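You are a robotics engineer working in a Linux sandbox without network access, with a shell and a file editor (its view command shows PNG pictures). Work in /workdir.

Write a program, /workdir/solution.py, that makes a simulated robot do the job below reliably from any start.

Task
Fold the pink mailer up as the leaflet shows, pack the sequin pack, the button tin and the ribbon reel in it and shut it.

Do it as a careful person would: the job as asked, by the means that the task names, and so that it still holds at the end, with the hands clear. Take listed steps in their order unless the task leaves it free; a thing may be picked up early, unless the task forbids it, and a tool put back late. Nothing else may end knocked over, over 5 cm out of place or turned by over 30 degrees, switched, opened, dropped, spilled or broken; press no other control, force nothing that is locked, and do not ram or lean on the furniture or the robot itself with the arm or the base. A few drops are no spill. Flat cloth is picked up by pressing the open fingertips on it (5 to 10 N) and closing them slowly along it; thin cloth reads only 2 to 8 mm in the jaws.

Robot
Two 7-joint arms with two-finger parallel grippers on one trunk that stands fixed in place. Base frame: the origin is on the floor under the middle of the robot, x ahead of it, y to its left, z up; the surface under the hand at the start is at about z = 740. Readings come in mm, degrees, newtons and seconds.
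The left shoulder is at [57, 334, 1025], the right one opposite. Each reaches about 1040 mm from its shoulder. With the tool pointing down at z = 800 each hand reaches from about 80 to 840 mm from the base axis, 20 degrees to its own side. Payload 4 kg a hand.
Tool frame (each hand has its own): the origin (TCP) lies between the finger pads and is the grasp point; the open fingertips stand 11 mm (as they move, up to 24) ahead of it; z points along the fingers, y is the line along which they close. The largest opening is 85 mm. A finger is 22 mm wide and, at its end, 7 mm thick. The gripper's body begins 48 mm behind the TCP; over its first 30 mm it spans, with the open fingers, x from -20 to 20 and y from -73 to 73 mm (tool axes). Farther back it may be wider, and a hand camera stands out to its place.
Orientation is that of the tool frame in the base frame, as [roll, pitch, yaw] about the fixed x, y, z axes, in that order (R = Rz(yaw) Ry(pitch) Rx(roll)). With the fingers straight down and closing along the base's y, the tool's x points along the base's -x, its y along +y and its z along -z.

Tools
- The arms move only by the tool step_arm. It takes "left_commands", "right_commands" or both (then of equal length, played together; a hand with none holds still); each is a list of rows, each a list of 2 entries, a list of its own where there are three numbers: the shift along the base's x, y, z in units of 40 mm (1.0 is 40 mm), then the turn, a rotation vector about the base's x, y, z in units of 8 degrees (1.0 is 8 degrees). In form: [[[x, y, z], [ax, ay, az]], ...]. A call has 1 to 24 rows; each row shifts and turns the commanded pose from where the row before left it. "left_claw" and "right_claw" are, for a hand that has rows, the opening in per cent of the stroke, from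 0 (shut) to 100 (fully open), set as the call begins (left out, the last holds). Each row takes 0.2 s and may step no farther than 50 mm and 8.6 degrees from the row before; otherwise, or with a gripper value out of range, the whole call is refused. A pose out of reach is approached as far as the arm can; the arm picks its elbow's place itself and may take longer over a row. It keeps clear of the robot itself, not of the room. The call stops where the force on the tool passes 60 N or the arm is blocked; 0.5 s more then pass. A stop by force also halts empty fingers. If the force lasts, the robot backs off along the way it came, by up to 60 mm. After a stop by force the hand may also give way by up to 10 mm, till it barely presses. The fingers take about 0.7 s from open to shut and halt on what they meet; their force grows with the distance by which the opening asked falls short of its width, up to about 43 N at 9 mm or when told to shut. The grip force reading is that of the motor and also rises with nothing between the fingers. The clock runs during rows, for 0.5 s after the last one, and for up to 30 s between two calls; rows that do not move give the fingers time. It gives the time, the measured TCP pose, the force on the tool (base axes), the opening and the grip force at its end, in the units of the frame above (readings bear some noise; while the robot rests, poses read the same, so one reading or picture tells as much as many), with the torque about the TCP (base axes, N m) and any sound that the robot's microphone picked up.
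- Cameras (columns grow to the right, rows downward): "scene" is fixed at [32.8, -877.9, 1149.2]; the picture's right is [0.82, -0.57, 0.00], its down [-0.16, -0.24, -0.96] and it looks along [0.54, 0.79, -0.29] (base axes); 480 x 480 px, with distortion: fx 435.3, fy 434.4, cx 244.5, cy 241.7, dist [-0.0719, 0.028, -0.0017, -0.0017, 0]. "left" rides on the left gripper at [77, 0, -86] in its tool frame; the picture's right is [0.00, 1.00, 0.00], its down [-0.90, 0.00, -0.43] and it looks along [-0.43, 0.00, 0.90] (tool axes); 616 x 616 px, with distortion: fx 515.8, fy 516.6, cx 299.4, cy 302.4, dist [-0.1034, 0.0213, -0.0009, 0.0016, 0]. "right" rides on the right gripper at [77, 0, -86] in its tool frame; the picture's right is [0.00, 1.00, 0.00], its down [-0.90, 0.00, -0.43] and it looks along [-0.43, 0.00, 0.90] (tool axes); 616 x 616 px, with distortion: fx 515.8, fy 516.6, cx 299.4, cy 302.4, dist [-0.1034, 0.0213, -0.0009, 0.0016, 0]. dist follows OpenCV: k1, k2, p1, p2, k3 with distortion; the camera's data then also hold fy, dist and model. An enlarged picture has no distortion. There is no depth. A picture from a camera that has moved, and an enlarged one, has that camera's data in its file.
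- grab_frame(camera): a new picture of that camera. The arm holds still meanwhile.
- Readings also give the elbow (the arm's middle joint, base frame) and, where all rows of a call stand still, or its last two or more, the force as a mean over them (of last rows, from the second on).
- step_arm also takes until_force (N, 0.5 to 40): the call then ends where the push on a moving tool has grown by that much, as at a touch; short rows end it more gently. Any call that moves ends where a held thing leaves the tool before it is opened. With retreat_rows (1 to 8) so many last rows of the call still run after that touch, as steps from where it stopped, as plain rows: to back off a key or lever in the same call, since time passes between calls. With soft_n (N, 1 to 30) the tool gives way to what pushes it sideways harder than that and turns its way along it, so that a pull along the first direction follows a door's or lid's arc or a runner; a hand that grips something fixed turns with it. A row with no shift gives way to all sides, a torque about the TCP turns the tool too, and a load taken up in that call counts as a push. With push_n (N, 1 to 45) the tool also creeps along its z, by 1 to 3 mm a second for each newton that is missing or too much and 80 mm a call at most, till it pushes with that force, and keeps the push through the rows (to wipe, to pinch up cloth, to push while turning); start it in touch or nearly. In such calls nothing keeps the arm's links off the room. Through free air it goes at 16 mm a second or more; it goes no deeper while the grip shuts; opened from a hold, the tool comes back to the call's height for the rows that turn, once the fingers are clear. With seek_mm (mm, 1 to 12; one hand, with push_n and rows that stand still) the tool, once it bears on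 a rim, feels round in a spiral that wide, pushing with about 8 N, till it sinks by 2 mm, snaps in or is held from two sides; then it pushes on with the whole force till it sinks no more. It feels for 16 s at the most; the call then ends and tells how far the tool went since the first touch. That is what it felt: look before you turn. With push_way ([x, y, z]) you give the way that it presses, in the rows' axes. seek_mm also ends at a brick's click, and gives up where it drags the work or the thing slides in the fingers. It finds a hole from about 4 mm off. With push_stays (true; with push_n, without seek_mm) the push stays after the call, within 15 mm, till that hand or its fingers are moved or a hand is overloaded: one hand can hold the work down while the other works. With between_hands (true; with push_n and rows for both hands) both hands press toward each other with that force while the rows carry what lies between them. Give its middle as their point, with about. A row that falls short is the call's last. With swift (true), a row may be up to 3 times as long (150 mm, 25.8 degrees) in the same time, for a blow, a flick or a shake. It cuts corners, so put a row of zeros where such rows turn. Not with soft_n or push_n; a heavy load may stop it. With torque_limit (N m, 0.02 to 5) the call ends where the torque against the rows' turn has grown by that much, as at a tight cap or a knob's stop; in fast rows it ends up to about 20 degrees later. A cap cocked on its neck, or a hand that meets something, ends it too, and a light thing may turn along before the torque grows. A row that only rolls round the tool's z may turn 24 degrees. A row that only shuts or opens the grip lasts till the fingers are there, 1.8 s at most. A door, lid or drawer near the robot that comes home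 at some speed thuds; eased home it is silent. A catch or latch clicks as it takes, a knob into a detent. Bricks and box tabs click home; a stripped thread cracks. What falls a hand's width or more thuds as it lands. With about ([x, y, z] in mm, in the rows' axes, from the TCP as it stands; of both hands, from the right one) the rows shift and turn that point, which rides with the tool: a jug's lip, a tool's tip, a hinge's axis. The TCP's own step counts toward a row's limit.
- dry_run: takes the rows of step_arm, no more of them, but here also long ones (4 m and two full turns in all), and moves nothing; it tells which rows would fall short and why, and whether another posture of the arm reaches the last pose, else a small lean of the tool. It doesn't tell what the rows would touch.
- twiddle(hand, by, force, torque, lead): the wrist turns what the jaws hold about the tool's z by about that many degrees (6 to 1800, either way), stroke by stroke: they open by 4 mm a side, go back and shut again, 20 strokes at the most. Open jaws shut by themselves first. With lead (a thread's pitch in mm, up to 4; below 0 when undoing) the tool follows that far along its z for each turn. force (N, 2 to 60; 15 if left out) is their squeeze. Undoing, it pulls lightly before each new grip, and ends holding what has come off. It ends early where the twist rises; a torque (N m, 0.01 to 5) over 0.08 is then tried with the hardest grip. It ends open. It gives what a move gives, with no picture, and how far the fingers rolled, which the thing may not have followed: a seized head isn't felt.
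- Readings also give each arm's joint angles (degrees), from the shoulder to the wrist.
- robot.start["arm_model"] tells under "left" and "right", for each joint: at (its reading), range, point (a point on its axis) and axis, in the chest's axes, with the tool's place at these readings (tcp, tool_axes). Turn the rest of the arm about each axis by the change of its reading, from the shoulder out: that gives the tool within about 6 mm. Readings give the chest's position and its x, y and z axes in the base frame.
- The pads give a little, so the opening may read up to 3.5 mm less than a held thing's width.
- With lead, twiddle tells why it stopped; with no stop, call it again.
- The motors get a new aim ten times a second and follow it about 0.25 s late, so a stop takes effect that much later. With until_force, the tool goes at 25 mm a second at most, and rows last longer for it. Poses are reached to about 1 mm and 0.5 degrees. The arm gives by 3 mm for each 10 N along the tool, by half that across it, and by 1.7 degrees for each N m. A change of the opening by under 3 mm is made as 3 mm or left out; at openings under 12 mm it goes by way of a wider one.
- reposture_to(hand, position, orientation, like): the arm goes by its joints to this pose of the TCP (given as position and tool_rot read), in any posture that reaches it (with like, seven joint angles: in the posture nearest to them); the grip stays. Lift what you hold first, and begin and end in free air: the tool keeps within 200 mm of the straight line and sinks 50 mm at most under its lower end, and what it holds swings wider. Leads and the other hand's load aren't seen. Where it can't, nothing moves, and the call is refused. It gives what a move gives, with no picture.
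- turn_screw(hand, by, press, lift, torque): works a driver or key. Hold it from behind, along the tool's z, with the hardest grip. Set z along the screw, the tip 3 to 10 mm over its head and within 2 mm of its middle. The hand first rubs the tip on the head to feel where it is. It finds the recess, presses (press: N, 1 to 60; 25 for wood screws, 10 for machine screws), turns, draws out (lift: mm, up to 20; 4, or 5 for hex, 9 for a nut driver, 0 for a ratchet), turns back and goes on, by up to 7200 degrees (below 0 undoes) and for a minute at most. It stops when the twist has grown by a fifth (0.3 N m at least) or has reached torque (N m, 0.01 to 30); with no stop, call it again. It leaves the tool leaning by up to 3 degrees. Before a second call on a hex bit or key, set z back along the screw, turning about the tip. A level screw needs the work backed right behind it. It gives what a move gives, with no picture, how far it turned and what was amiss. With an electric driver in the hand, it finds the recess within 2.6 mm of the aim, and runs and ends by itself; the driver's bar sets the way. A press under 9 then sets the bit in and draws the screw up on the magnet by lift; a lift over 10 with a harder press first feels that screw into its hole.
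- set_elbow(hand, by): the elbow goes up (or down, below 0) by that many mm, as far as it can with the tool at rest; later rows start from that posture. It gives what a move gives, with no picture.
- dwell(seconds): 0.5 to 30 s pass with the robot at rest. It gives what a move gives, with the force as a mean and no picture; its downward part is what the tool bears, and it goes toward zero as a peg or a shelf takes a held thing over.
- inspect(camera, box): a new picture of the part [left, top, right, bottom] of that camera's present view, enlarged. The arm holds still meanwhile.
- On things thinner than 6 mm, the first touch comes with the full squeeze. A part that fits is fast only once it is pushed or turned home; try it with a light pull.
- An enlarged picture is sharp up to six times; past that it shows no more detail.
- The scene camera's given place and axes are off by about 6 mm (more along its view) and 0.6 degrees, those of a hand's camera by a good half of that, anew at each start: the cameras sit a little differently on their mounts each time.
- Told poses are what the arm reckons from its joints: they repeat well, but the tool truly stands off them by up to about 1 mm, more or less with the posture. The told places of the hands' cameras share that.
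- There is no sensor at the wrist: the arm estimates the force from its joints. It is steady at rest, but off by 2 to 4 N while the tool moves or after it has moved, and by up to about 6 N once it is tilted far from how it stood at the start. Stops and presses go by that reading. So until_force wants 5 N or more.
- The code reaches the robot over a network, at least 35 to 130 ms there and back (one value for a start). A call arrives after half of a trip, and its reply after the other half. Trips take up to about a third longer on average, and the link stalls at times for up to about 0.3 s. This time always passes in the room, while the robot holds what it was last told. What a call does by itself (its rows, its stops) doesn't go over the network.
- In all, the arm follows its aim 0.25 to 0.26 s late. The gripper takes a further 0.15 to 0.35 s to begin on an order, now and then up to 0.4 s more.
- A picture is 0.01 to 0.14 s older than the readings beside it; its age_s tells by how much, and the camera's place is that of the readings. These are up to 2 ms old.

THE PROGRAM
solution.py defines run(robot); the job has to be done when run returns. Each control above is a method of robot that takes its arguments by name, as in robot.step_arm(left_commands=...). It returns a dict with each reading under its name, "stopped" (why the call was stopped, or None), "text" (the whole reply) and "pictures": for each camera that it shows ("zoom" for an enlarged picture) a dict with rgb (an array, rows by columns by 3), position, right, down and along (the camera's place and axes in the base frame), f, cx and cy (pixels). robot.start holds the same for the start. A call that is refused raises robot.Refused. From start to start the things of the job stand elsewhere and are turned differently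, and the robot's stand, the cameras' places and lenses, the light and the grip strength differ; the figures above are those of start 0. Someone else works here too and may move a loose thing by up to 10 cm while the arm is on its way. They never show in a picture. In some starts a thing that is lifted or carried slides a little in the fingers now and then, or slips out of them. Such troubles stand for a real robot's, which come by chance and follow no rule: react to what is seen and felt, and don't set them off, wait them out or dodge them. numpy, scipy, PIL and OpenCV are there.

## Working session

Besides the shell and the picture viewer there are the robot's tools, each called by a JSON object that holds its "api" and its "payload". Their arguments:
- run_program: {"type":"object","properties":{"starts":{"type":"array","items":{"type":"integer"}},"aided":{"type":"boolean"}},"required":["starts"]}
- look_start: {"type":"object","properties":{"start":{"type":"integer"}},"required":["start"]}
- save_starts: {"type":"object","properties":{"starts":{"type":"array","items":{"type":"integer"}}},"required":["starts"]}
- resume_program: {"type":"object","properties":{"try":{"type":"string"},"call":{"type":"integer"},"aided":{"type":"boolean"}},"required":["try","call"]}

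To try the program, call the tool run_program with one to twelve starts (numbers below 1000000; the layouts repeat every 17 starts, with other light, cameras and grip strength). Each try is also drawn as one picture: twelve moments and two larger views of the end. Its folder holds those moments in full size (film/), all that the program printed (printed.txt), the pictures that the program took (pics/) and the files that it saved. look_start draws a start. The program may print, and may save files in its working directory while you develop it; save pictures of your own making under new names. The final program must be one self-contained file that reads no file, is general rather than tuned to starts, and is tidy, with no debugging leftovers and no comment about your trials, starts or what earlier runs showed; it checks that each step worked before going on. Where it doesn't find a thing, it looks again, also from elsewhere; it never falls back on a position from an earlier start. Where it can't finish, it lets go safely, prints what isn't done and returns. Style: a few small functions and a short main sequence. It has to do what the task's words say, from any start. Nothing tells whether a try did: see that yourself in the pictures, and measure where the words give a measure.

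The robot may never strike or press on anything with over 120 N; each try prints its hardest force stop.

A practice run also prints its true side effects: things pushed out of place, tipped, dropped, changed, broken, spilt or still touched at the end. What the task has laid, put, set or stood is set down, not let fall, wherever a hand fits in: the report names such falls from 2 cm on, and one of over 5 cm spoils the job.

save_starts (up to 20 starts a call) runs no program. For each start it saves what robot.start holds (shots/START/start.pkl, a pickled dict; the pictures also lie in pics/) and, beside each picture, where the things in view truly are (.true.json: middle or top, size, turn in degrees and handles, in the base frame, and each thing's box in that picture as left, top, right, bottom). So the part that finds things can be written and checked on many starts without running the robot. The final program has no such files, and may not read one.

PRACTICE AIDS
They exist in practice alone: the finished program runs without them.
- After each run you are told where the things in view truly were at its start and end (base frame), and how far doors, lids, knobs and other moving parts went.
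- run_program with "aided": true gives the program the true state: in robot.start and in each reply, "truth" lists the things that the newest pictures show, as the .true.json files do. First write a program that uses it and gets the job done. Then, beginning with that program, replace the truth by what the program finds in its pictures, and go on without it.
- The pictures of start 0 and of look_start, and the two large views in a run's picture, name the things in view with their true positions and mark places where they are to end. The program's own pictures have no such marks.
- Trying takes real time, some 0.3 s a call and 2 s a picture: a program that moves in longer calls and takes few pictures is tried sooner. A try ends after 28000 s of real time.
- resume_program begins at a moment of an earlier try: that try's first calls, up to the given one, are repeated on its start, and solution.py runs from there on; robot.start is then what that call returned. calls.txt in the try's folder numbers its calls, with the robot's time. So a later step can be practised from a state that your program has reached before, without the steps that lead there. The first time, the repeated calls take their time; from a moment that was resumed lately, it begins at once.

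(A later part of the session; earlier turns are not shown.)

```bash
cd /workdir && ls -la . dev runs && cat dev/lib0.py
```

```text
.:
total 40
drwxr-xr-x  7 agent agent 4096 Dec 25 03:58 .
drwxr-xr-x 22 root  root  4096 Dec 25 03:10 ..
drwxr-xr-x  2 agent agent 4096 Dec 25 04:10 dev
drwxr-xr-x  2 agent agent 4096 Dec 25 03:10 pics
drwxr-xr-x 13 agent agent 4096 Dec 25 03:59 runs
drwxr-xr-x 19 agent agent 4096 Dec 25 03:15 shots
-rw-r--r--  1 agent agent 6129 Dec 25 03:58 solution.py
drwxr-xr-x  3 agent agent 4096 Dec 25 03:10 start0

dev:
total 5084
drwxr-xr-x 2 agent agent    4096 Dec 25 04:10 .
drwxr-xr-x 7 agent agent    4096 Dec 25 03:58 ..
-rw-r--r-- 1 agent agent 1185411 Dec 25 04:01 a.png
-rw-r--r-- 1 agent agent 2495953 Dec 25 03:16 all_scene.png
-rw-r--r-- 1 agent agent 1483886 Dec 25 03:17 b.png
-rw-r--r-- 1 agent agent    6758 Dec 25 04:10 geo.py
-rw-r--r-- 1 agent agent    4864 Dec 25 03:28 lib0.py
-rw-r--r-- 1 agent agent     928 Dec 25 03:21 sheet.py
-rw-r--r-- 1 agent agent     948 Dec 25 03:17 util.py

runs:
total 52
drwxr-xr-x 13 agent agent 4096 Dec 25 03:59 .
drwxr-xr-x  7 agent agent 4096 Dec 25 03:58 ..
drwxr-xr-x  4 agent agent 4096 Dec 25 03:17 002_start0
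drwxr-xr-x  4 agent agent 4096 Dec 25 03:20 003_start0
drwxr-xr-x  4 agent agent 4096 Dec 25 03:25 004_start15
drwxr-xr-x  4 agent agent 4096 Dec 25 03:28 005_start15
drwxr-xr-x  4 agent agent 4096 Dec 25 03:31 006_start15
drwxr-xr-x  4 agent agent 4096 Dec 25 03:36 007_start15
drwxr-xr-x  4 agent agent 4096 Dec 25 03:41 008_start15
drwxr-xr-x  4 agent agent 4096 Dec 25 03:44 009_start15
drwxr-xr-x  4 agent agent 4096 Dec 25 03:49 010_start15
drwxr-xr-x  3 agent agent 4096 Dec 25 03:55 011_start15
drwxr-xr-x  4 agent agent 4096 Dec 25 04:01 012_start15
import numpy as np, cv2, pickle
from scipy.spatial.transform import Rotation as Rot
H=('left','right')
LOG=open('log.txt','w')
def log(*a):
    print(*a,file=LOG); LOG.flush()
def Rz(a): return Rot.from_euler('z',a,degrees=True).as_matrix()
def Ry(a): return Rot.from_euler('y',a,degrees=True).as_matrix()
def Rx(a): return Rot.from_euler('x',a,degrees=True).as_matrix()
def fmt(v,d=0): return ",".join(f"{x:.{d}f}" for x in v)
def unit(v): v=np.array(v,float); return v/np.linalg.norm(v)
def tool(z,x):
    z=unit(z); x=unit(np.array(x,float)-z*(z@np.array(x,float))); return np.stack([x,np.cross(z,x),z],1)
def reach(w): return 11+np.sqrt(57.5**2-(w/2-5.7)**2)-44
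def sc(a): return np.sin(np.radians(a)),np.cos(np.radians(a))
SHORT={'left wall top':'Lt','left inner wall':'Li','left outer wall':'Lo','right wall top':'Rt','right inner wall':'Ri','right outer wall':'Ro','front wall':'F','back wall':'B','lid':'lid','tuck flap':'tuck','left lid wing':'Lw','right lid wing':'Rw','left front ear':'Lfe','right front ear':'Rfe','left back ear':'Lbe','right back ear':'Rbe'}
class Arms:
    """poses: (tip point, R) in the mailer frame"""
    def __init__(s,robot):
        s.robot=robot; s.r=robot.start; s.truth={}; s.take(s.r)
        s.cmd={h:s.pose(h) for h in H}; s.o=np.zeros(3); s.R=np.eye(3); s.n=0
    def take(s,r):
        if 'left_position' in r: s.r=r
        s.fresh={t['name']:t for t in r.get('truth',[])}; s.truth.update(s.fresh); return r
    def frame(s):
        m=s.truth['pink mailer']; s.o=np.array([m['centre'][0],m['centre'][1],740.]); s.R=Rz(m['yaw'])
    def pose(s,h):
        return np.array(s.r[h+'_position'],float), Rot.from_euler('xyz',s.r[h+'_tool_rot'],degrees=True).as_matrix()
    def tip(s,h):
        p,R=s.pose(h); return s.R.T@(p+24.2*R[:,2]-s.o)
    def angles(s):
        m=s.fresh.get('pink mailer'); t=''
        if m: t=f"M{np.round(s.R.T@(m['centre']-s.o)).astype(int)} {m['yaw']:.0f}/{m['tilt']} "
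        return t+' '.join(f"{v}={s.fresh['pink mailer '+k]['now']:.0f}" for k,v in SHORT.items() if 'pink mailer '+k in s.fresh and abs(s.fresh['pink mailer '+k]['now'])>0.5)
    def show(s,tag=''):
        r=s.r
        ex=[l[:150] for l in r['text'].split('\n') if not l.startswith(('left_','right_','time','chest','left joints','right joints','stopped in row'))]
        log(tag,f"t{r['time']}",(r['stopped'] or '')[:70],*[f"|{h[0]} {fmt(s.tip(h),1)} F {fmt(s.R.T@r[h+chr(95)+'force'],0)}" for h in H],s.angles(),*ex)
    def joints(s):
        log('   q',*[np.round(s.r[h+'_joint angles']).astype(int) for h in H],[s.r[h+'_gripper_width'] for h in H])
    def world(s,t):
        R=s.R@t[1]; return s.o+s.R@np.array(t[0],float)-24.2*R[:,2],R
    def path(s,left=None,right=None,mm=45,deg=8,n=1,tag='',**kw):
        T={h:[s.world(x) for x in t] for h,t in (('left',left),('right',right)) if t is not None}
        K=max(map(len,T.values())); rows={h:[] for h in T}; cur={h:s.cmd[h] for h in T}
        for k in range(K):
            d={}; m=n
            for h in T:
                p,R=T[h][min(k,len(T[h])-1)]; dp=p-cur[h][0]; dr=Rot.from_matrix(R@cur[h][1].T).as_rotvec(degrees=True)
                d[h]=dp,dr; cur[h]=p,R; m=max(m,int(np.ceil(max(np.linalg.norm(dp)/mm,np.linalg.norm(dr)/deg))))
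            for h,(dp,dr) in d.items(): rows[h]+=[[list(dp/m/40),list(dr/m/8)]]*m
        N=len(rows[h])
        for i in range(0,N,24):
            s.take(s.robot.step_arm(**{h+'_commands':rows[h][i:i+24] for h in T},**kw))
            bad=s.r['stopped'] or 'out of reach' in s.r['text']
            if bad: break
        for h in T: s.cmd[h]=s.pose(h) if bad else cur[h]
        s.show(tag); return s.r
    def go(s,left=None,right=None,**kw):
        return s.path(left and [left],right and [right],**kw)
    def post(s,h,t,like):
        p,R=s.world(t)
        s.take(s.robot.reposture_to(hand=h,position=list(p),orientation=list(Rot.from_matrix(R).as_euler('xyz',degrees=True)),like=like)); s.cmd[h]=p,R; s.show('post'); s.joints()
    def zoom(s,P=(0,0,30),half=200,tag='zoom'):
        P=s.o+s.R@np.array(P,float)
        p=s.robot.start['pictures']['scene'] if 'scene' in s.robot.start.get('pictures',{}) else SCENE
        c=project(p,P); h=half*p['f']/((P-p['position'])@p['along'])
        h=max(h,40); c=np.clip(c,h,480-h)
        s.take(s.robot.inspect(camera='scene',box=[int(c[0]-h),int(c[1]-h),int(c[0]+h),int(c[1]+h)])); log(tag,s.angles())
    def snap(s,h):
        r=s.take(s.robot.grab_frame(camera=h)); log('snap',h,s.angles()); return r['pictures'][h]
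def project(p,P):
    P=np.asarray(P,float); q=P-p['position']
    z=q@p['along']; x=q@p['right']/z; y=q@p['down']/z
    if 'dist' in p:
        k1,k2,p1,p2,k3=p['dist']; r2=x*x+y*y; g=1+k1*r2+k2*r2*r2
        x,y=x*g+2*p1*x*y+p2*(r2+2*x*x), y*g+p1*(r2+2*y*y)+2*p2*x*y
    return np.stack([p['f']*x+p['cx'],p.get('fy',p['f'])*y+p['cy']],-1)
```

```bash
cd /workdir && cat dev/geo.py && cat dev/util.py && cat dev/sheet.py && sed -n '/^# ---- test/,$p' solution.py | head -120
```

```text
"""offline kinematics + collision model"""
import numpy as np, pickle, cv2
from scipy.spatial.transform import Rotation as Rot
from scipy.spatial import cKDTree
S0=pickle.load(open('/workdir/shots/0/start.pkl','rb')); AM=S0['arm_model']; CH=np.array([0,0,1024.9])
def rod(a,t):
    K=np.array([[0,-a[2],a[1]],[a[2],0,-a[0]],[-a[1],a[0],0]]); return np.eye(3)+np.sin(t)*K+(1-np.cos(t))*K@K
for h in AM:
    for k in ('at','range','point','axis','tcp','tool_axes'): AM[h][k]=np.array(AM[h][k],float)
    AM[h]['axis']/=np.linalg.norm(AM[h]['axis'],axis=1)[:,None]
def fk(h,q):
    m=AM[h]; R=np.eye(3); t=np.zeros(3); P=[]; A=[]
    for i in range(7):
        P.append(R@m['point'][i]+t); A.append(R@m['axis'][i])
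        Ri=rod(m['axis'][i],np.radians(q[i]-m['at'][i])); t=R@(m['point'][i]-Ri@m['point'][i])+t; R=R@Ri
    return R@m['tcp']+t+CH, R@m['tool_axes'].T, np.array(P)+CH, np.array(A)
def ik(h,q,p,R,it=12):
    q=np.array(q,float); lo,hi=AM[h]['range'].T
    for k in range(it):
        p0,R0,P,A=fk(h,q); e=np.r_[(p-p0)/300,Rot.from_matrix(R@R0.T).as_rotvec()]
        if np.abs(e).max()<3e-4: break
        J=np.vstack([np.cross(A,p0-P).T/300,A.T]); w=np.ones(7)
        for _ in range(3):
            Jw=J*w; dq=np.degrees(w*(Jw.T@np.linalg.solve(Jw@Jw.T+1e-4*np.eye(6),e)))
            dq*=min(1,15/np.abs(dq).max())
            bad=((q+dq<lo)|(q+dq>hi))&(w>0)
            if not bad.any(): break
            w[bad]=0
        q=np.clip(q+dq,lo,hi)
    p0,R0,P,A=fk(h,q)
    return q,np.linalg.norm(p-p0),np.degrees(Rot.from_matrix(R@R0.T).magnitude())
def margin(h,q):
    lo,hi=AM[h]['range'].T; m=np.minimum(q-lo,hi-q); m[3]=min(hi[3]-q[3],q[3]-10); return m
def reach(w): return 11+np.sqrt(57.5**2-(w/2-5.7)**2)-44
def slab(a,b,ha,hb,step):
    """surface points of a bar from a to b (y,z), half thickness ha (in plane), hb (x)"""
    a,b=np.array(a,float),np.array(b,float); L=np.linalg.norm(b-a); u=(b-a)/L; n=np.array([-u[1],u[0]])
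    S=np.linspace(0,L,int(L/step)+2); N=np.linspace(-ha,ha,int(2*ha/step)+2); X=np.linspace(-hb,hb,int(2*hb/step)+2)
    s,t,x=np.meshgrid(S,N,X,indexing='ij'); m=(np.abs(t)>=ha-1e-6)|(np.abs(x)>=hb-1e-6)|(s==0)|(s>=L-1e-6)
    yz=a+s[m][:,None]*u+t[m][:,None]*n; return np.c_[x[m],yz]
def box(x0,x1,y0,y1,z0,z1,step=6):
    p=slab(((y0+y1)/2,z0),((y0+y1)/2,z1),(y1-y0)/2,(x1-x0)/2,step); p[:,0]+=(x0+x1)/2; return p
_c={}
def hand(w):
    w=round(w)
    if w in _c: return _c[w]
    t=reach(w); y=w/2; parts={}
    th=np.radians(np.interp(w,[0,85],[46,0])); drv=np.array([30.6+31.7*np.cos(th-0.119),-83.5+31.7*np.sin(th-0.119)])
    for s,nm in ((1,'+'),(-1,'-')):
        f=np.array([1,s,1])
        parts['pad'+nm]=np.vstack([box(-11,11,y,y+3.3,t-2,t,2),box(-11,11,y,y+7,t-37.5,t-2,2)])*f
        parts['fing'+nm]=box(-7,7,y+7,y+13,t-38,t-8,2.5)*f
        parts['link'+nm]=np.vstack([slab((y+1,t-42),(y+31,t-43),6,13.5,3),slab((y+25,t-44),drv,6,13.5,4),slab((y+7.5,t-45),(13.2,-77.5),6,19.5,4),slab((30,-83.5),drv,7,13.5,5)])*f
    parts['palm']=np.vstack([box(-19,19,-20,20,-60,-48),box(-19,19,-40,40,-95,-66)])
    a=np.linspace(0,2*np.pi,36); z=np.arange(-330,-93,6.); A,Z=np.meshgrid(a,z); r=np.where(Z<-230,46,38)
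    parts['wrist']=np.c_[(r*np.cos(A)).ravel(),(r*np.sin(A)).ravel(),Z.ravel()]
    parts['box']=box(-54,-31,-16,16,-120,-78); parts['cam']=np.vstack([box(64,96,-13,13,-118,-79),box(37,66,-5,5,-128,-105)]); parts['vis']=box(33,72,-45,45,-165,-128)
    _c[w]=parts; return parts
def mir(p): return [(-x,y) for x,y in p[::-1]]
EAR=[(95,61.5),(145,61.5),(149.5,66),(149.5,105),(125,118.5),(95,120)]
WING=[(87,125),(96,126.5),(105,131),(114,138),(123,147),(133,160),(141,173),(141,211),(87,231)]
# name: parent, hinge point, hinge axis, polygon (flat)
PAN={'floor':(None,None,None,[(-98.2,-59),(98.2,-59),(98.2,59),(-98.2,59)]),
 'F':('floor',(0,-59),(-1,0),[(-95,-121),(95,-121),(95,-59),(-95,-59)]),
 'B':('floor',(0,59),(1,0),[(-95,59),(95,59),(95,122),(-95,122)]),
 'lid':('B',(0,122),(1,0),[(-87,122),(87,122),(87,236.3),(-87,236.3)]),
 'tuck':('lid',(0,236.3),(1,0),[(-82,236.3),(82,236.3),(82,275),(77,287),(64,293.5),(-64,293.5),(-77,287),(-82,275)])}
for s,n in ((1,'R'),(-1,'L')):
    f=(lambda p:p) if s>0 else mir
    PAN[n+'o']=('floor',(s*98.2,0),(0,-s),f([(98.2,-60.3),(161.4,-60.3),(161.4,60.3),(98.2,60.3)]))
    PAN[n+'t']=(n+'o',(s*161.4,0),(0,-s),f([(161.4,-56.5),(168.2,-56.5),(168.2,56.5),(161.4,56.5)]))
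    PAN[n+'i']=(n+'t',(s*168.2,0),(0,-s),f([(168.2,-56.5),(228.5,-53),(231.5,-42),(231.5,42),(228.5,53),(168.2,56.5)]))
    PAN[n+'be']=('B',(s*95,0),(0,-s),f(EAR)); PAN[n+'fe']=('F',(s*95,0),(0,-s),f([(x,-y) for x,y in EAR[::-1]]))
    PAN[n+'w']=('lid',(s*87,0),(0,-s),f(WING))
def frames(ang):
    F={'floor':(np.eye(3),np.zeros(3))}
    for n,(par,hp,ax,poly) in PAN.items():
        if par:
            Ri=rod(np.array([*ax,0.]),np.radians(ang.get(n,0))); c=np.array([*hp,1.5]); R,t=F[par]; F[n]=(R@Ri,R@(c-Ri@c)+t)
    return F
def pdist(pts,poly):
    P=np.array(poly,float); E=np.roll(P,-1,0)-P; N=np.c_[E[:,1],-E[:,0]]/np.linalg.norm(E,axis=1)[:,None]
    d=(pts[:,:2]@N.T-(N*P).sum(1)).max(1); z=np.abs(pts[:,2]-1.5)-1.5
    return np.where((d>0)|(z>0),np.hypot(np.maximum(d,0),np.maximum(z,0)),np.maximum(d,z))
def clear(tcp,R,w,ang,lim=6):
    """near pairs between a hand (mailer frame) and the panels / table"""
    out=[]; F=frames(ang); parts={k:v@R.T+tcp for k,v in hand(w).items()}
    for k,p in parts.items():
        if p[:,2].min()<lim and not k.startswith(('pad','fing')) or p[:,2].min()<-1.5: out.append((k,'table',p[:,2].min()))
        for n,(Rn,t) in F.items():
            d=pdist((p-t)@Rn,PAN[n][3]).min()
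            if d<lim: out.append((k,n,d))
    return out
def gap(a,b):
    A=np.vstack([v@a[1].T+a[0] for v in hand(a[2]).values()])[::2]; B=np.vstack([v@b[1].T+b[0] for v in hand(b[2]).values()])[::2]
    return cKDTree(A).query(B,distance_upper_bound=99)[0].min()
def draw(hands,ang,view,size=400,scale=0.9,c=(0,20,90)):
    az,el=np.radians(view); v=np.array([np.sin(az)*np.cos(el),-np.cos(az)*np.cos(el),np.sin(el)]); r=np.array([np.cos(az),np.sin(az),0]); u=np.cross(v,r)
    im=np.full((size,size,3),255,np.uint8); pr=lambda P: np.c_[size/2+scale*(P-c)@r,size/2-scale*(P-c)@u].astype(np.int32)
    for (tcp,R,w),col in zip(hands,((160,60,0),(0,110,0))):
        for k,p in hand(w).items():
            hull=cv2.convexHull(pr(p@R.T+tcp)) if not k.startswith('link') else None
            if hull is not None: cv2.polylines(im,[hull],True,col,1)
            else:
                for x,y in pr(p@R.T+tcp):
                    if 0<=x<size and 0<=y<size: im[y,x]=col
    for n,(R,t) in frames(ang).items():
        cv2.polylines(im,[pr(np.c_[PAN[n][3],np.full(len(PAN[n][3]),1.5)]@R.T+t)],True,(120,80,255),1)
    return im
import cv2, json, numpy as np
def loadpic(path):
    d=json.load(open(path.replace('.png','.json')))
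    for k in ('position','right','down','along'): d[k]=np.array(d[k],float)
    d['rgb']=cv2.imread(path)[:,:,::-1].copy()
    return d
def project(p,P):
    P=np.asarray(P,float); q=P-p['position']
    z=q@p['along']; x=q@p['right']/z; y=q@p['down']/z
    if 'dist' in p:
        k1,k2,p1,p2,k3=p['dist']; r2=x*x+y*y; g=1+k1*r2+k2*r2*r2
        x,y=x*g+2*p1*x*y+p2*(r2+2*x*x), y*g+p1*(r2+2*y*y)+2*p2*x*y
    return np.stack([p['f']*x+p['cx'],p.get('fy',p['f'])*y+p['cy']],-1)
def rect(p,c,yaw,z,xr,yr,s):
    a=np.radians(yaw); ex=np.array([np.cos(a),np.sin(a),0]); ey=np.array([-np.sin(a),np.cos(a),0])
    X,Y=np.meshgrid(np.arange(xr[0],xr[1],1/s),np.arange(yr[1],yr[0],-1/s))
    P=np.array([c[0],c[1],z])+X[...,None]*ex+Y[...,None]*ey
    uv=project(p,P).astype(np.float32)
    return cv2.remap(p['rgb'],uv[...,0],uv[...,1],cv2.INTER_CUBIC)
import sys,glob,cv2,numpy as np
# sheet.py run [cols] [size] [pattern] [slice]
run=sorted(glob.glob('runs/*'))[-1] if sys.argv[1]=='last' else glob.glob('runs/'+sys.argv[1]+'*')[0]
cols=int(sys.argv[2]) if len(sys.argv)>2 else 3; size=int(sys.argv[3]) if len(sys.argv)>3 else 480
pat=sys.argv[4] if len(sys.argv)>4 else 'pics/*.png'
fs=[f for f in sorted(glob.glob(run+'/'+pat)) if 'pics/000_' not in f]
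if len(sys.argv)>5: fs=eval('fs['+sys.argv[5]+']') if ':' in sys.argv[5] else [fs[int(i)] for i in sys.argv[5].split(',')]
ims=[]
for f in fs:
    im=cv2.imread(f); im=cv2.resize(im,(size,size),interpolation=cv2.INTER_AREA)
    im=(255*(im/255.)**0.75).astype(np.uint8)
    cv2.putText(im,f.split('/')[-1][:-4],(4,14),0,0.5,(0,255,255),1); ims.append(im)
while len(ims)%cols: ims.append(np.zeros_like(ims[0]))
cv2.imwrite('dev/a.png',np.vstack([np.hstack(ims[i:i+cols]) for i in range(0,len(ims),cols)]))
print(run,len(fs))
```

View /workdir/start0/pics/000_scene.png

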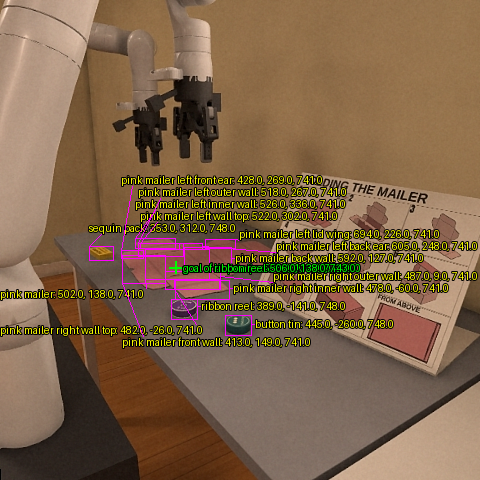

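```bash
cd /workdir && diff dev/lib0.py solution.py; cat runs/010_start15/log.txt; ls runs/010_start15 runs/010_start15/pics runs/002_start0/pics runs/003_start0/pics; cat runs/012_start15/log.txt
```

```text
78a79,100
> np.set_printoptions(suppress=True)
> def run(robot):
>     A=Arms(robot)
>     cam=robot.start['pictures']['scene']
>     P=np.array([450,-150,860.])
>     az=np.degrees(np.arctan2(*(P-cam['position'])[[1,0]])); log(cam['position'],az)
>     A.go(right=(P,Rz(az-90)@tool([0,0,-1],[-1,0,0])),right_claw=0)
>     A.zoom(P+[0,0,110],140); pickle.dump(A.r,open('r1.pkl','wb'))
>     A.go(right=(P,Rz(az-180)@tool([0,0,-1],[-1,0,0])),right_claw=50)
>     A.zoom(P+[0,0,110],140); pickle.dump(A.r,open('r2.pkl','wb'))
>     A.go(right=([450,-300,960],tool([0,0,-1],[-1,0,0])))
>     A.frame(); show=A.show; quiet=lambda tag='': None
>     sgn=-1
>     for name,R,claw,depth,mm in (('vert',tool([0,0,-1],[0,-1,0]),0,2,10),('vert',tool([0,0,-1],[0,-1,0]),0,6,10),('vert fast',tool([0,0,-1],[0,-1,0]),0,4,25),('tilty',tool([0,0.3,-1],[0,-1,0]),0,0,10),('tiltx',tool([0.3,0,-1],[0,-1,0]),0,3,10),('open',tool([0,0,-1],[0,-1,0]),100,17,10)):
>         A.show=quiet; A.frame()
>         A.go(left=([0,60,15],R),left_claw=claw)
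>         A.go(left=([0,60,3-depth],R),mm=10)
>         A.show=show; A.show(name)
>         A.go(left=([0,60+50*sgn,3-depth],R),mm=mm); sgn=-sgn
>         if name=='open':
>             A.go(left=([0,110,3-depth],Rz(20)@R),deg=4)
>         A.show=quiet; A.go(left=(A.tip('left')+[0,0,25],R))
[530.  -3. 740.]
 t6.9  |l 11.3,25.3,4.4 F -6,-3,30 |r 25.9,-127.4,0.2 F 2,-11,2 M[2 5 1] -94/0 Ro=1
a6 t7.7  |l 11.4,25.4,4.4 F -6,-3,30 |r 25.4,-126.8,4.5 F 1,-10,-2 M[2 5 1] -94/0 Ro=1 F=4
     slip 0.07 4.1
a10 t8.4  |l 11.5,25.7,4.3 F -5,-2,30 |r 25.9,-126.1,8.5 F -1,-9,-2 M[2 5 1] -94/0 Ro=1 F=8
     slip 0.31 7.6
a13 t9.2  |l 11.5,25.7,4.3 F -5,-2,30 |r 26.2,-125.6,11.8 F -1,-9,-2 M[2 5 1] -94/0 Ro=1 F=10
     slip 0.51 10.5
a16 t9.9  |l 11.6,25.8,4.3 F -5,-2,30 |r 26.1,-124.9,14.9 F -1,-10,-2 M[2 5 1] -94/0 Ro=1 F=13
     slip 0.54 13.4
a19 t10.7  |l 11.3,26.0,4.3 F -7,-3,33 |r 25.4,-119.9,19.3 F -2,2,-4 M[2 6 2] -94/0 Ro=1
     slip 19.41 -0.1
off t12.2  |l 11.3,26.0,4.3 F -5,-2,30 |r 24.4,-150.3,19.6 F -0,1,-0 M[2 6 1] -94/0 Ro=1
 t13.4  |l 9.8,19.9,4.3 F -5,-2,30 |r 21.9,-149.5,16.8 F 0,-0,0 M[0 0 1] -94/0 Ro=1
 t14.7  |l 9.8,19.9,4.3 F -5,-2,30 |r 22.5,-139.4,-12.9 F 0,0,3 M[0 0 1] -94/0 Ro=1
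 t15.9  |l 9.9,20.8,4.2 F -4,-1,29 |r 21.3,-133.9,-13.1 F -0,-10,2 M[0 1 1] -94/0 Ro=1
lift t16.8  |l 9.9,21.4,4.2 F -5,0,28 |r 22.2,-132.6,-3.6 F -2,-9,-1 M[0 1 1] -94/0 Ro=1 F=8
roll t17.8  |l 10.0,21.7,4.3 F -4,1,28 |r 19.6,-131.5,-8.5 F -1,-9,-0 M[0 2 1] -95/0 Ro=1 F=8
zoom M[0 2 1] -95/0 Ro=1 F=8
yaw t19.0  |l 10.2,22.7,4.4 F -3,2,28 |r 22.7,-131.2,-8.5 F -0,-10,1 M[1 3 1] -94/0 Ro=1 F=8
tilt t21.1  |l 10.2,22.9,4.4 F -3,2,27 |r 23.8,-118.6,-4.0 F 2,-8,1 M[1 3 1] -94/0 Ro=1 F=17
zoom M[1 3 1] -94/0 Ro=1 F=17
in t22.2  |l 10.2,24.1,4.5 F -4,3,27 |r 22.3,-110.7,1.3 F 0,-11,-2 M[1 5 1] -93/0 F=26
in t23.4  |l 10.2,24.0,4.5 F -3,3,26 |r 23.7,-102.2,13.1 F 0,-3,-2 M[1 5 1] -93/0 F=38
a40 t24.4  |l 10.2,24.0,4.5 F -4,3,26 |r 22.6,-98.7,10.4 F -1,-6,-0 M[1 5 1] -93/0 F=39
   back t25.5  |l 10.2,24.0,4.5 F -4,3,27 |r 22.2,-104.6,-1.9 F -1,-1,0 M[1 5 1] -93/0 F=28
a60 t26.8  |l 10.3,24.0,4.5 F -4,3,27 |r 22.3,-86.2,20.4 F -1,-4,-2 M[1 5 1] -93/0 F=54
   back t28.4  |l 10.3,24.0,4.5 F -4,3,27 |r 22.9,-102.0,-1.5 F -2,-1,0 M[1 5 1] -93/0 F=31
a90 t30.3  |l 10.3,23.9,4.5 F -4,3,27 |r 22.5,-63.7,29.3 F -0,-5,0 M[1 5 1] -93/0 F=82
   back t32.5  |l 10.3,23.9,4.5 F -4,3,27 |r 22.8,-102.0,-1.6 F -1,-1,-0 M[1 5 1] -93/0 F=40
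a120 t35.0  |l 10.3,23.9,4.5 F -3,3,27 |r 21.5,-40.8,26.0 F -1,-3,3 M[1 5 1] -93/0 F=112
   back t37.9  |l 10.3,23.9,4.5 F -4,3,27 |r 23.2,-102.3,-2.3 F 1,1,-1 M[1 5 1] -93/0 F=55
zoom M[1 5 1] -93/0 F=55
runs/002_start0/pics:
000_left.json
000_left.png
000_right.json
000_right.png
000_scene.json
000_scene.png
001_zoom.json
001_zoom.png
002_zoom.json
002_zoom.png
003_zoom.json
003_zoom.png
004_zoom.json
004_zoom.png
005_zoom.json
005_zoom.png
007_left.json
007_left.png
008_zoom.json
008_zoom.png
009_zoom.json
009_zoom.png
010_zoom.json
010_zoom.png
011_zoom.json
011_zoom.png

runs/003_start0/pics:
000_left.json
000_left.png
000_right.json
000_right.png
000_scene.json
000_scene.png
002_zoom.json
002_zoom.png
005_zoom.json
005_zoom.png
006_zoom.json
006_zoom.png
007_right.json
007_right.png
009_zoom.json
009_zoom.png
010_zoom.json
010_zoom.png
012_zoom.json
012_zoom.png

runs/010_start15:
calls.txt
film
film.png
log.txt
pics
printed.txt
solution.py

runs/010_start15/pics:
000_left.json
000_left.png
000_right.json
000_right.png
000_scene.json
000_scene.png
019_zoom.json
019_zoom.png
023_zoom.json
023_zoom.png
037_zoom.json
037_zoom.png
[  54.8 -850.2 1311.3] 60.55917539877858
 t1.6  |l 496.3,220.3,950.4 F 0,-0,-0 |r 449.9,-150.3,859.4 F 0,0,-0 M[530  -3 741] -94/0 
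zoom M[530  -3 741] -94/0 
 t4.5  |l 496.4,220.3,950.3 F 1,-1,-0 |r 450.3,-150.4,860.1 F 1,2,0 M[530  -3 741] -94/0 
zoom M[530  -3 741] -94/0 
 t8.1  |l 496.4,220.3,950.3 F 1,-0,-0 |r 449.9,-300.1,960.7 F 0,1,-0 M[530  -3 741] -94/0 
vert t12.5  |l -0.6,61.1,2.8 F -1,-1,4 |r 302.0,-59.2,220.7 F -1,-0,0 M[0 0 1] -94/0 
 t14.1  |l 0.0,10.4,2.8 F -0,3,4 |r 302.0,-59.1,220.6 F -1,-0,0 M[  1 -16   1] -94/0 
vert t17.2  |l 0.9,60.9,2.9 F -3,-3,8 |r 300.9,-43.4,220.7 F -1,0,0 M[0 0 1] -94/0 
 t19.0  |l 2.3,110.0,2.9 F -1,-5,8 |r 300.9,-43.5,220.8 F -1,0,0 M[ 0 25  2] -94/0 
vert fast t21.4  |l 1.2,60.8,2.7 F -1,-2,7 |r 300.6,-68.4,220.7 F -1,1,1 M[0 0 1] -94/0 
 t22.4  |l 1.5,13.1,2.8 F -0,4,2 |r 300.7,-68.2,220.6 F -0,0,1 M[  1 -17   1] -94/0 
tilty t25.2  |l 0.6,61.2,5.8 F -1,-1,4 |r 299.4,-51.4,220.7 F -0,1,1 M[0 0 1] -94/0 
 t26.9  |l 1.3,109.6,5.7 F -1,-5,9 |r 299.4,-51.4,220.7 F -0,1,1 M[ 0 25  2] -94/0 
tiltx t30.0  |l 0.8,60.5,3.9 F -0,-1,5 |r 299.2,-76.5,220.6 F -0,0,0 M[0 0 1] -94/0 
 t31.5  |l 1.2,13.7,3.6 F -0,4,4 |r 299.2,-76.4,220.6 F -0,-0,0 M[  3 -22   1] -93/0 
open t34.8  |l 0.4,60.7,-10.1 F -2,-2,6 |r 295.6,-58.8,220.7 F 0,1,-1 M[0 0 1] -93/0 
 t36.4  |l 1.6,109.9,-10.3 F -0,-4,6 |r 295.6,-58.9,220.8 F 0,1,-1 M[-1 24  2] -94/0 
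 t38.1  |l 0.2,112.7,-10.4 F -1,1,3 |r 295.6,-58.8,220.7 F 0,1,-1 M[ 0 24  2] -94/0 
```

```bash
cd /workdir && python3 -c "
import json
d=json.load(open('shots/15/pics/000_scene.true.json'))
for t in (d if isinstance(d,list) else d['things']): print(t)
" | cut -c1-600
```

```text
{'name': 'pink mailer', 'centre': [530.0, -3.0, 741.0], 'size': [196.0, 118.0, 3.0], 'yaw': -94.0, 'tilt': 0, 'foot_top_z': [740.0, 743.0], 'box': [145, 222, 224, 269]}
{'name': 'sequin pack', 'centre': [460.0, 423.0, 748.0], 'size': [75.0, 40.0, 16.0], 'yaw': 19.0, 'tilt': 0, 'foot_top_z': [740.0, 756.0], 'box': [76, 187, 104, 202]}
{'name': 'pink mailer inside', 'top': [534.0, -4.0, 743.0], 'size': [152.0, 91.0], 'yaw': -94.0}
{'name': 'button tin', 'centre': [371.0, -319.0, 748.0], 'size': [51.0, 51.0, 17.0], 'yaw': 6.0, 'tilt': 0, 'foot_top_z': [740.0, 757.0], 'box': [186, 325, 214, 350]}
{'name': 'ribbon reel', 'centre': [487.0, -328.0, 748.0], 'size': [52.0, 52.0, 17.0], 'yaw': 5.0, 'tilt': 0, 'foot_top_z': [740.0, 757.0], 'box': [239, 303, 265, 326]}
{'name': 'pink mailer left inner wall', 'centre': [544.0, 195.0, 741.0], 'handles': [[546.0, 219.0, 741.0]], 'moves': 'turns', 'axis': [1.0, -0.07, 0.0], 'pivot': [542.0, 164.0, 741.0], 'now': 0.0, 'shut_open': [90.0, 0.0], 'box': [128, 206, 172, 224]}
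{'name': 'pink mailer left wall top', 'centre': [542.0, 161.0, 741.0], 'moves': 'turns', 'axis': [1.0, -0.07, 0.0], 'pivot': [541.0, 158.0, 741.0], 'now': 0.0, 'shut_open': [90.0, 0.0], 'box': [135, 213, 173, 225]}
{'name': 'pink mailer left outer wall', 'centre': [539.0, 126.0, 741.0], 'moves': 'turns', 'axis': [1.0, -0.07, 0.0], 'pivot': [537.0, 95.0, 741.0], 'now': -0.0, 'shut_open': [90.0, 0.0], 'box': [134, 214, 185, 235]}
{'name': 'pink mailer left front ear', 'centre': [450.0, 124.0, 741.0], 'handles': [[455.0, 144.0, 741.0]], 'moves': 'turns', 'axis': [1.0, -0.07, 0.0], 'pivot': [446.0, 98.0, 741.0], 'now': -0.0, 'shut_open': [90.0, 0.0], 'box': [120, 227, 145, 242]}
{'name': 'pink mailer left back ear', 'centre': [627.0, 111.0, 741.0], 'handles': [[625.0, 132.0, 741.0]], 'moves': 'turns', 'axis': [1.0, -0.07, 0.0], 'pivot': [628.0, 85.0, 741.0], 'now': 0.0, 'shut_open': [90.0, 0.0], 'box': [178, 211, 205, 222]}
{'name': 'pink mailer right inner wall', 'centre': [516.0, -202.0, 741.0], 'handles': [[514.0, -225.0, 741.0]], 'moves': 'turns', 'axis': [-1.0, 0.07, 0.0], 'pivot': [518.0, -171.0, 741.0], 'now': 0.0, 'shut_open': [90.0, 0.0], 'box': [196, 268, 254, 299]}
{'name': 'pink mailer front wall', 'centre': [440.0, 3.0, 741.0], 'moves': 'turns', 'axis': [0.07, 1.0, 0.0], 'pivot': [471.0, 1.0, 741.0], 'now': 0.0, 'shut_open': [90.0, 0.0], 'box': [122, 235, 179, 279]}
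{'name': 'pink mailer right wall top', 'centre': [518.0, -168.0, 741.0], 'moves': 'turns', 'axis': [-1.0, 0.07, 0.0], 'pivot': [518.0, -164.0, 741.0], 'now': 0.0, 'shut_open': [90.0, 0.0], 'box': [195, 266, 239, 284]}
{'name': 'pink mailer right outer wall', 'centre': [521.0, -133.0, 741.0], 'moves': 'turns', 'axis': [-1.0, 0.07, 0.0], 'pivot': [523.0, -101.0, 741.0], 'now': -0.0, 'shut_open': [90.0, 0.0], 'box': [180, 254, 239, 284]}
{'name': 'pink mailer left lid wing', 'centre': [717.0, 94.0, 741.0], 'handles': [[731.0, 116.0, 741.0]], 'moves': 'turns', 'axis': [1.0, -0.07, 0.0], 'pivot': [713.0, 71.0, 741.0], 'now': 0.0, 'shut_open': [90.0, 0.0], 'box': [207, 203, 239, 218]}
{'name': 'pink mailer right front ear', 'centre': [432.0, -118.0, 741.0], 'handles': [[435.0, -139.0, 741.0]], 'moves': 'turns', 'axis': [-1.0, 0.07, 0.0], 'pivot': [432.0, -91.0, 741.0], 'now': -0.0, 'shut_open': [90.0, 0.0], 'box': [155, 269, 189, 288]}
```

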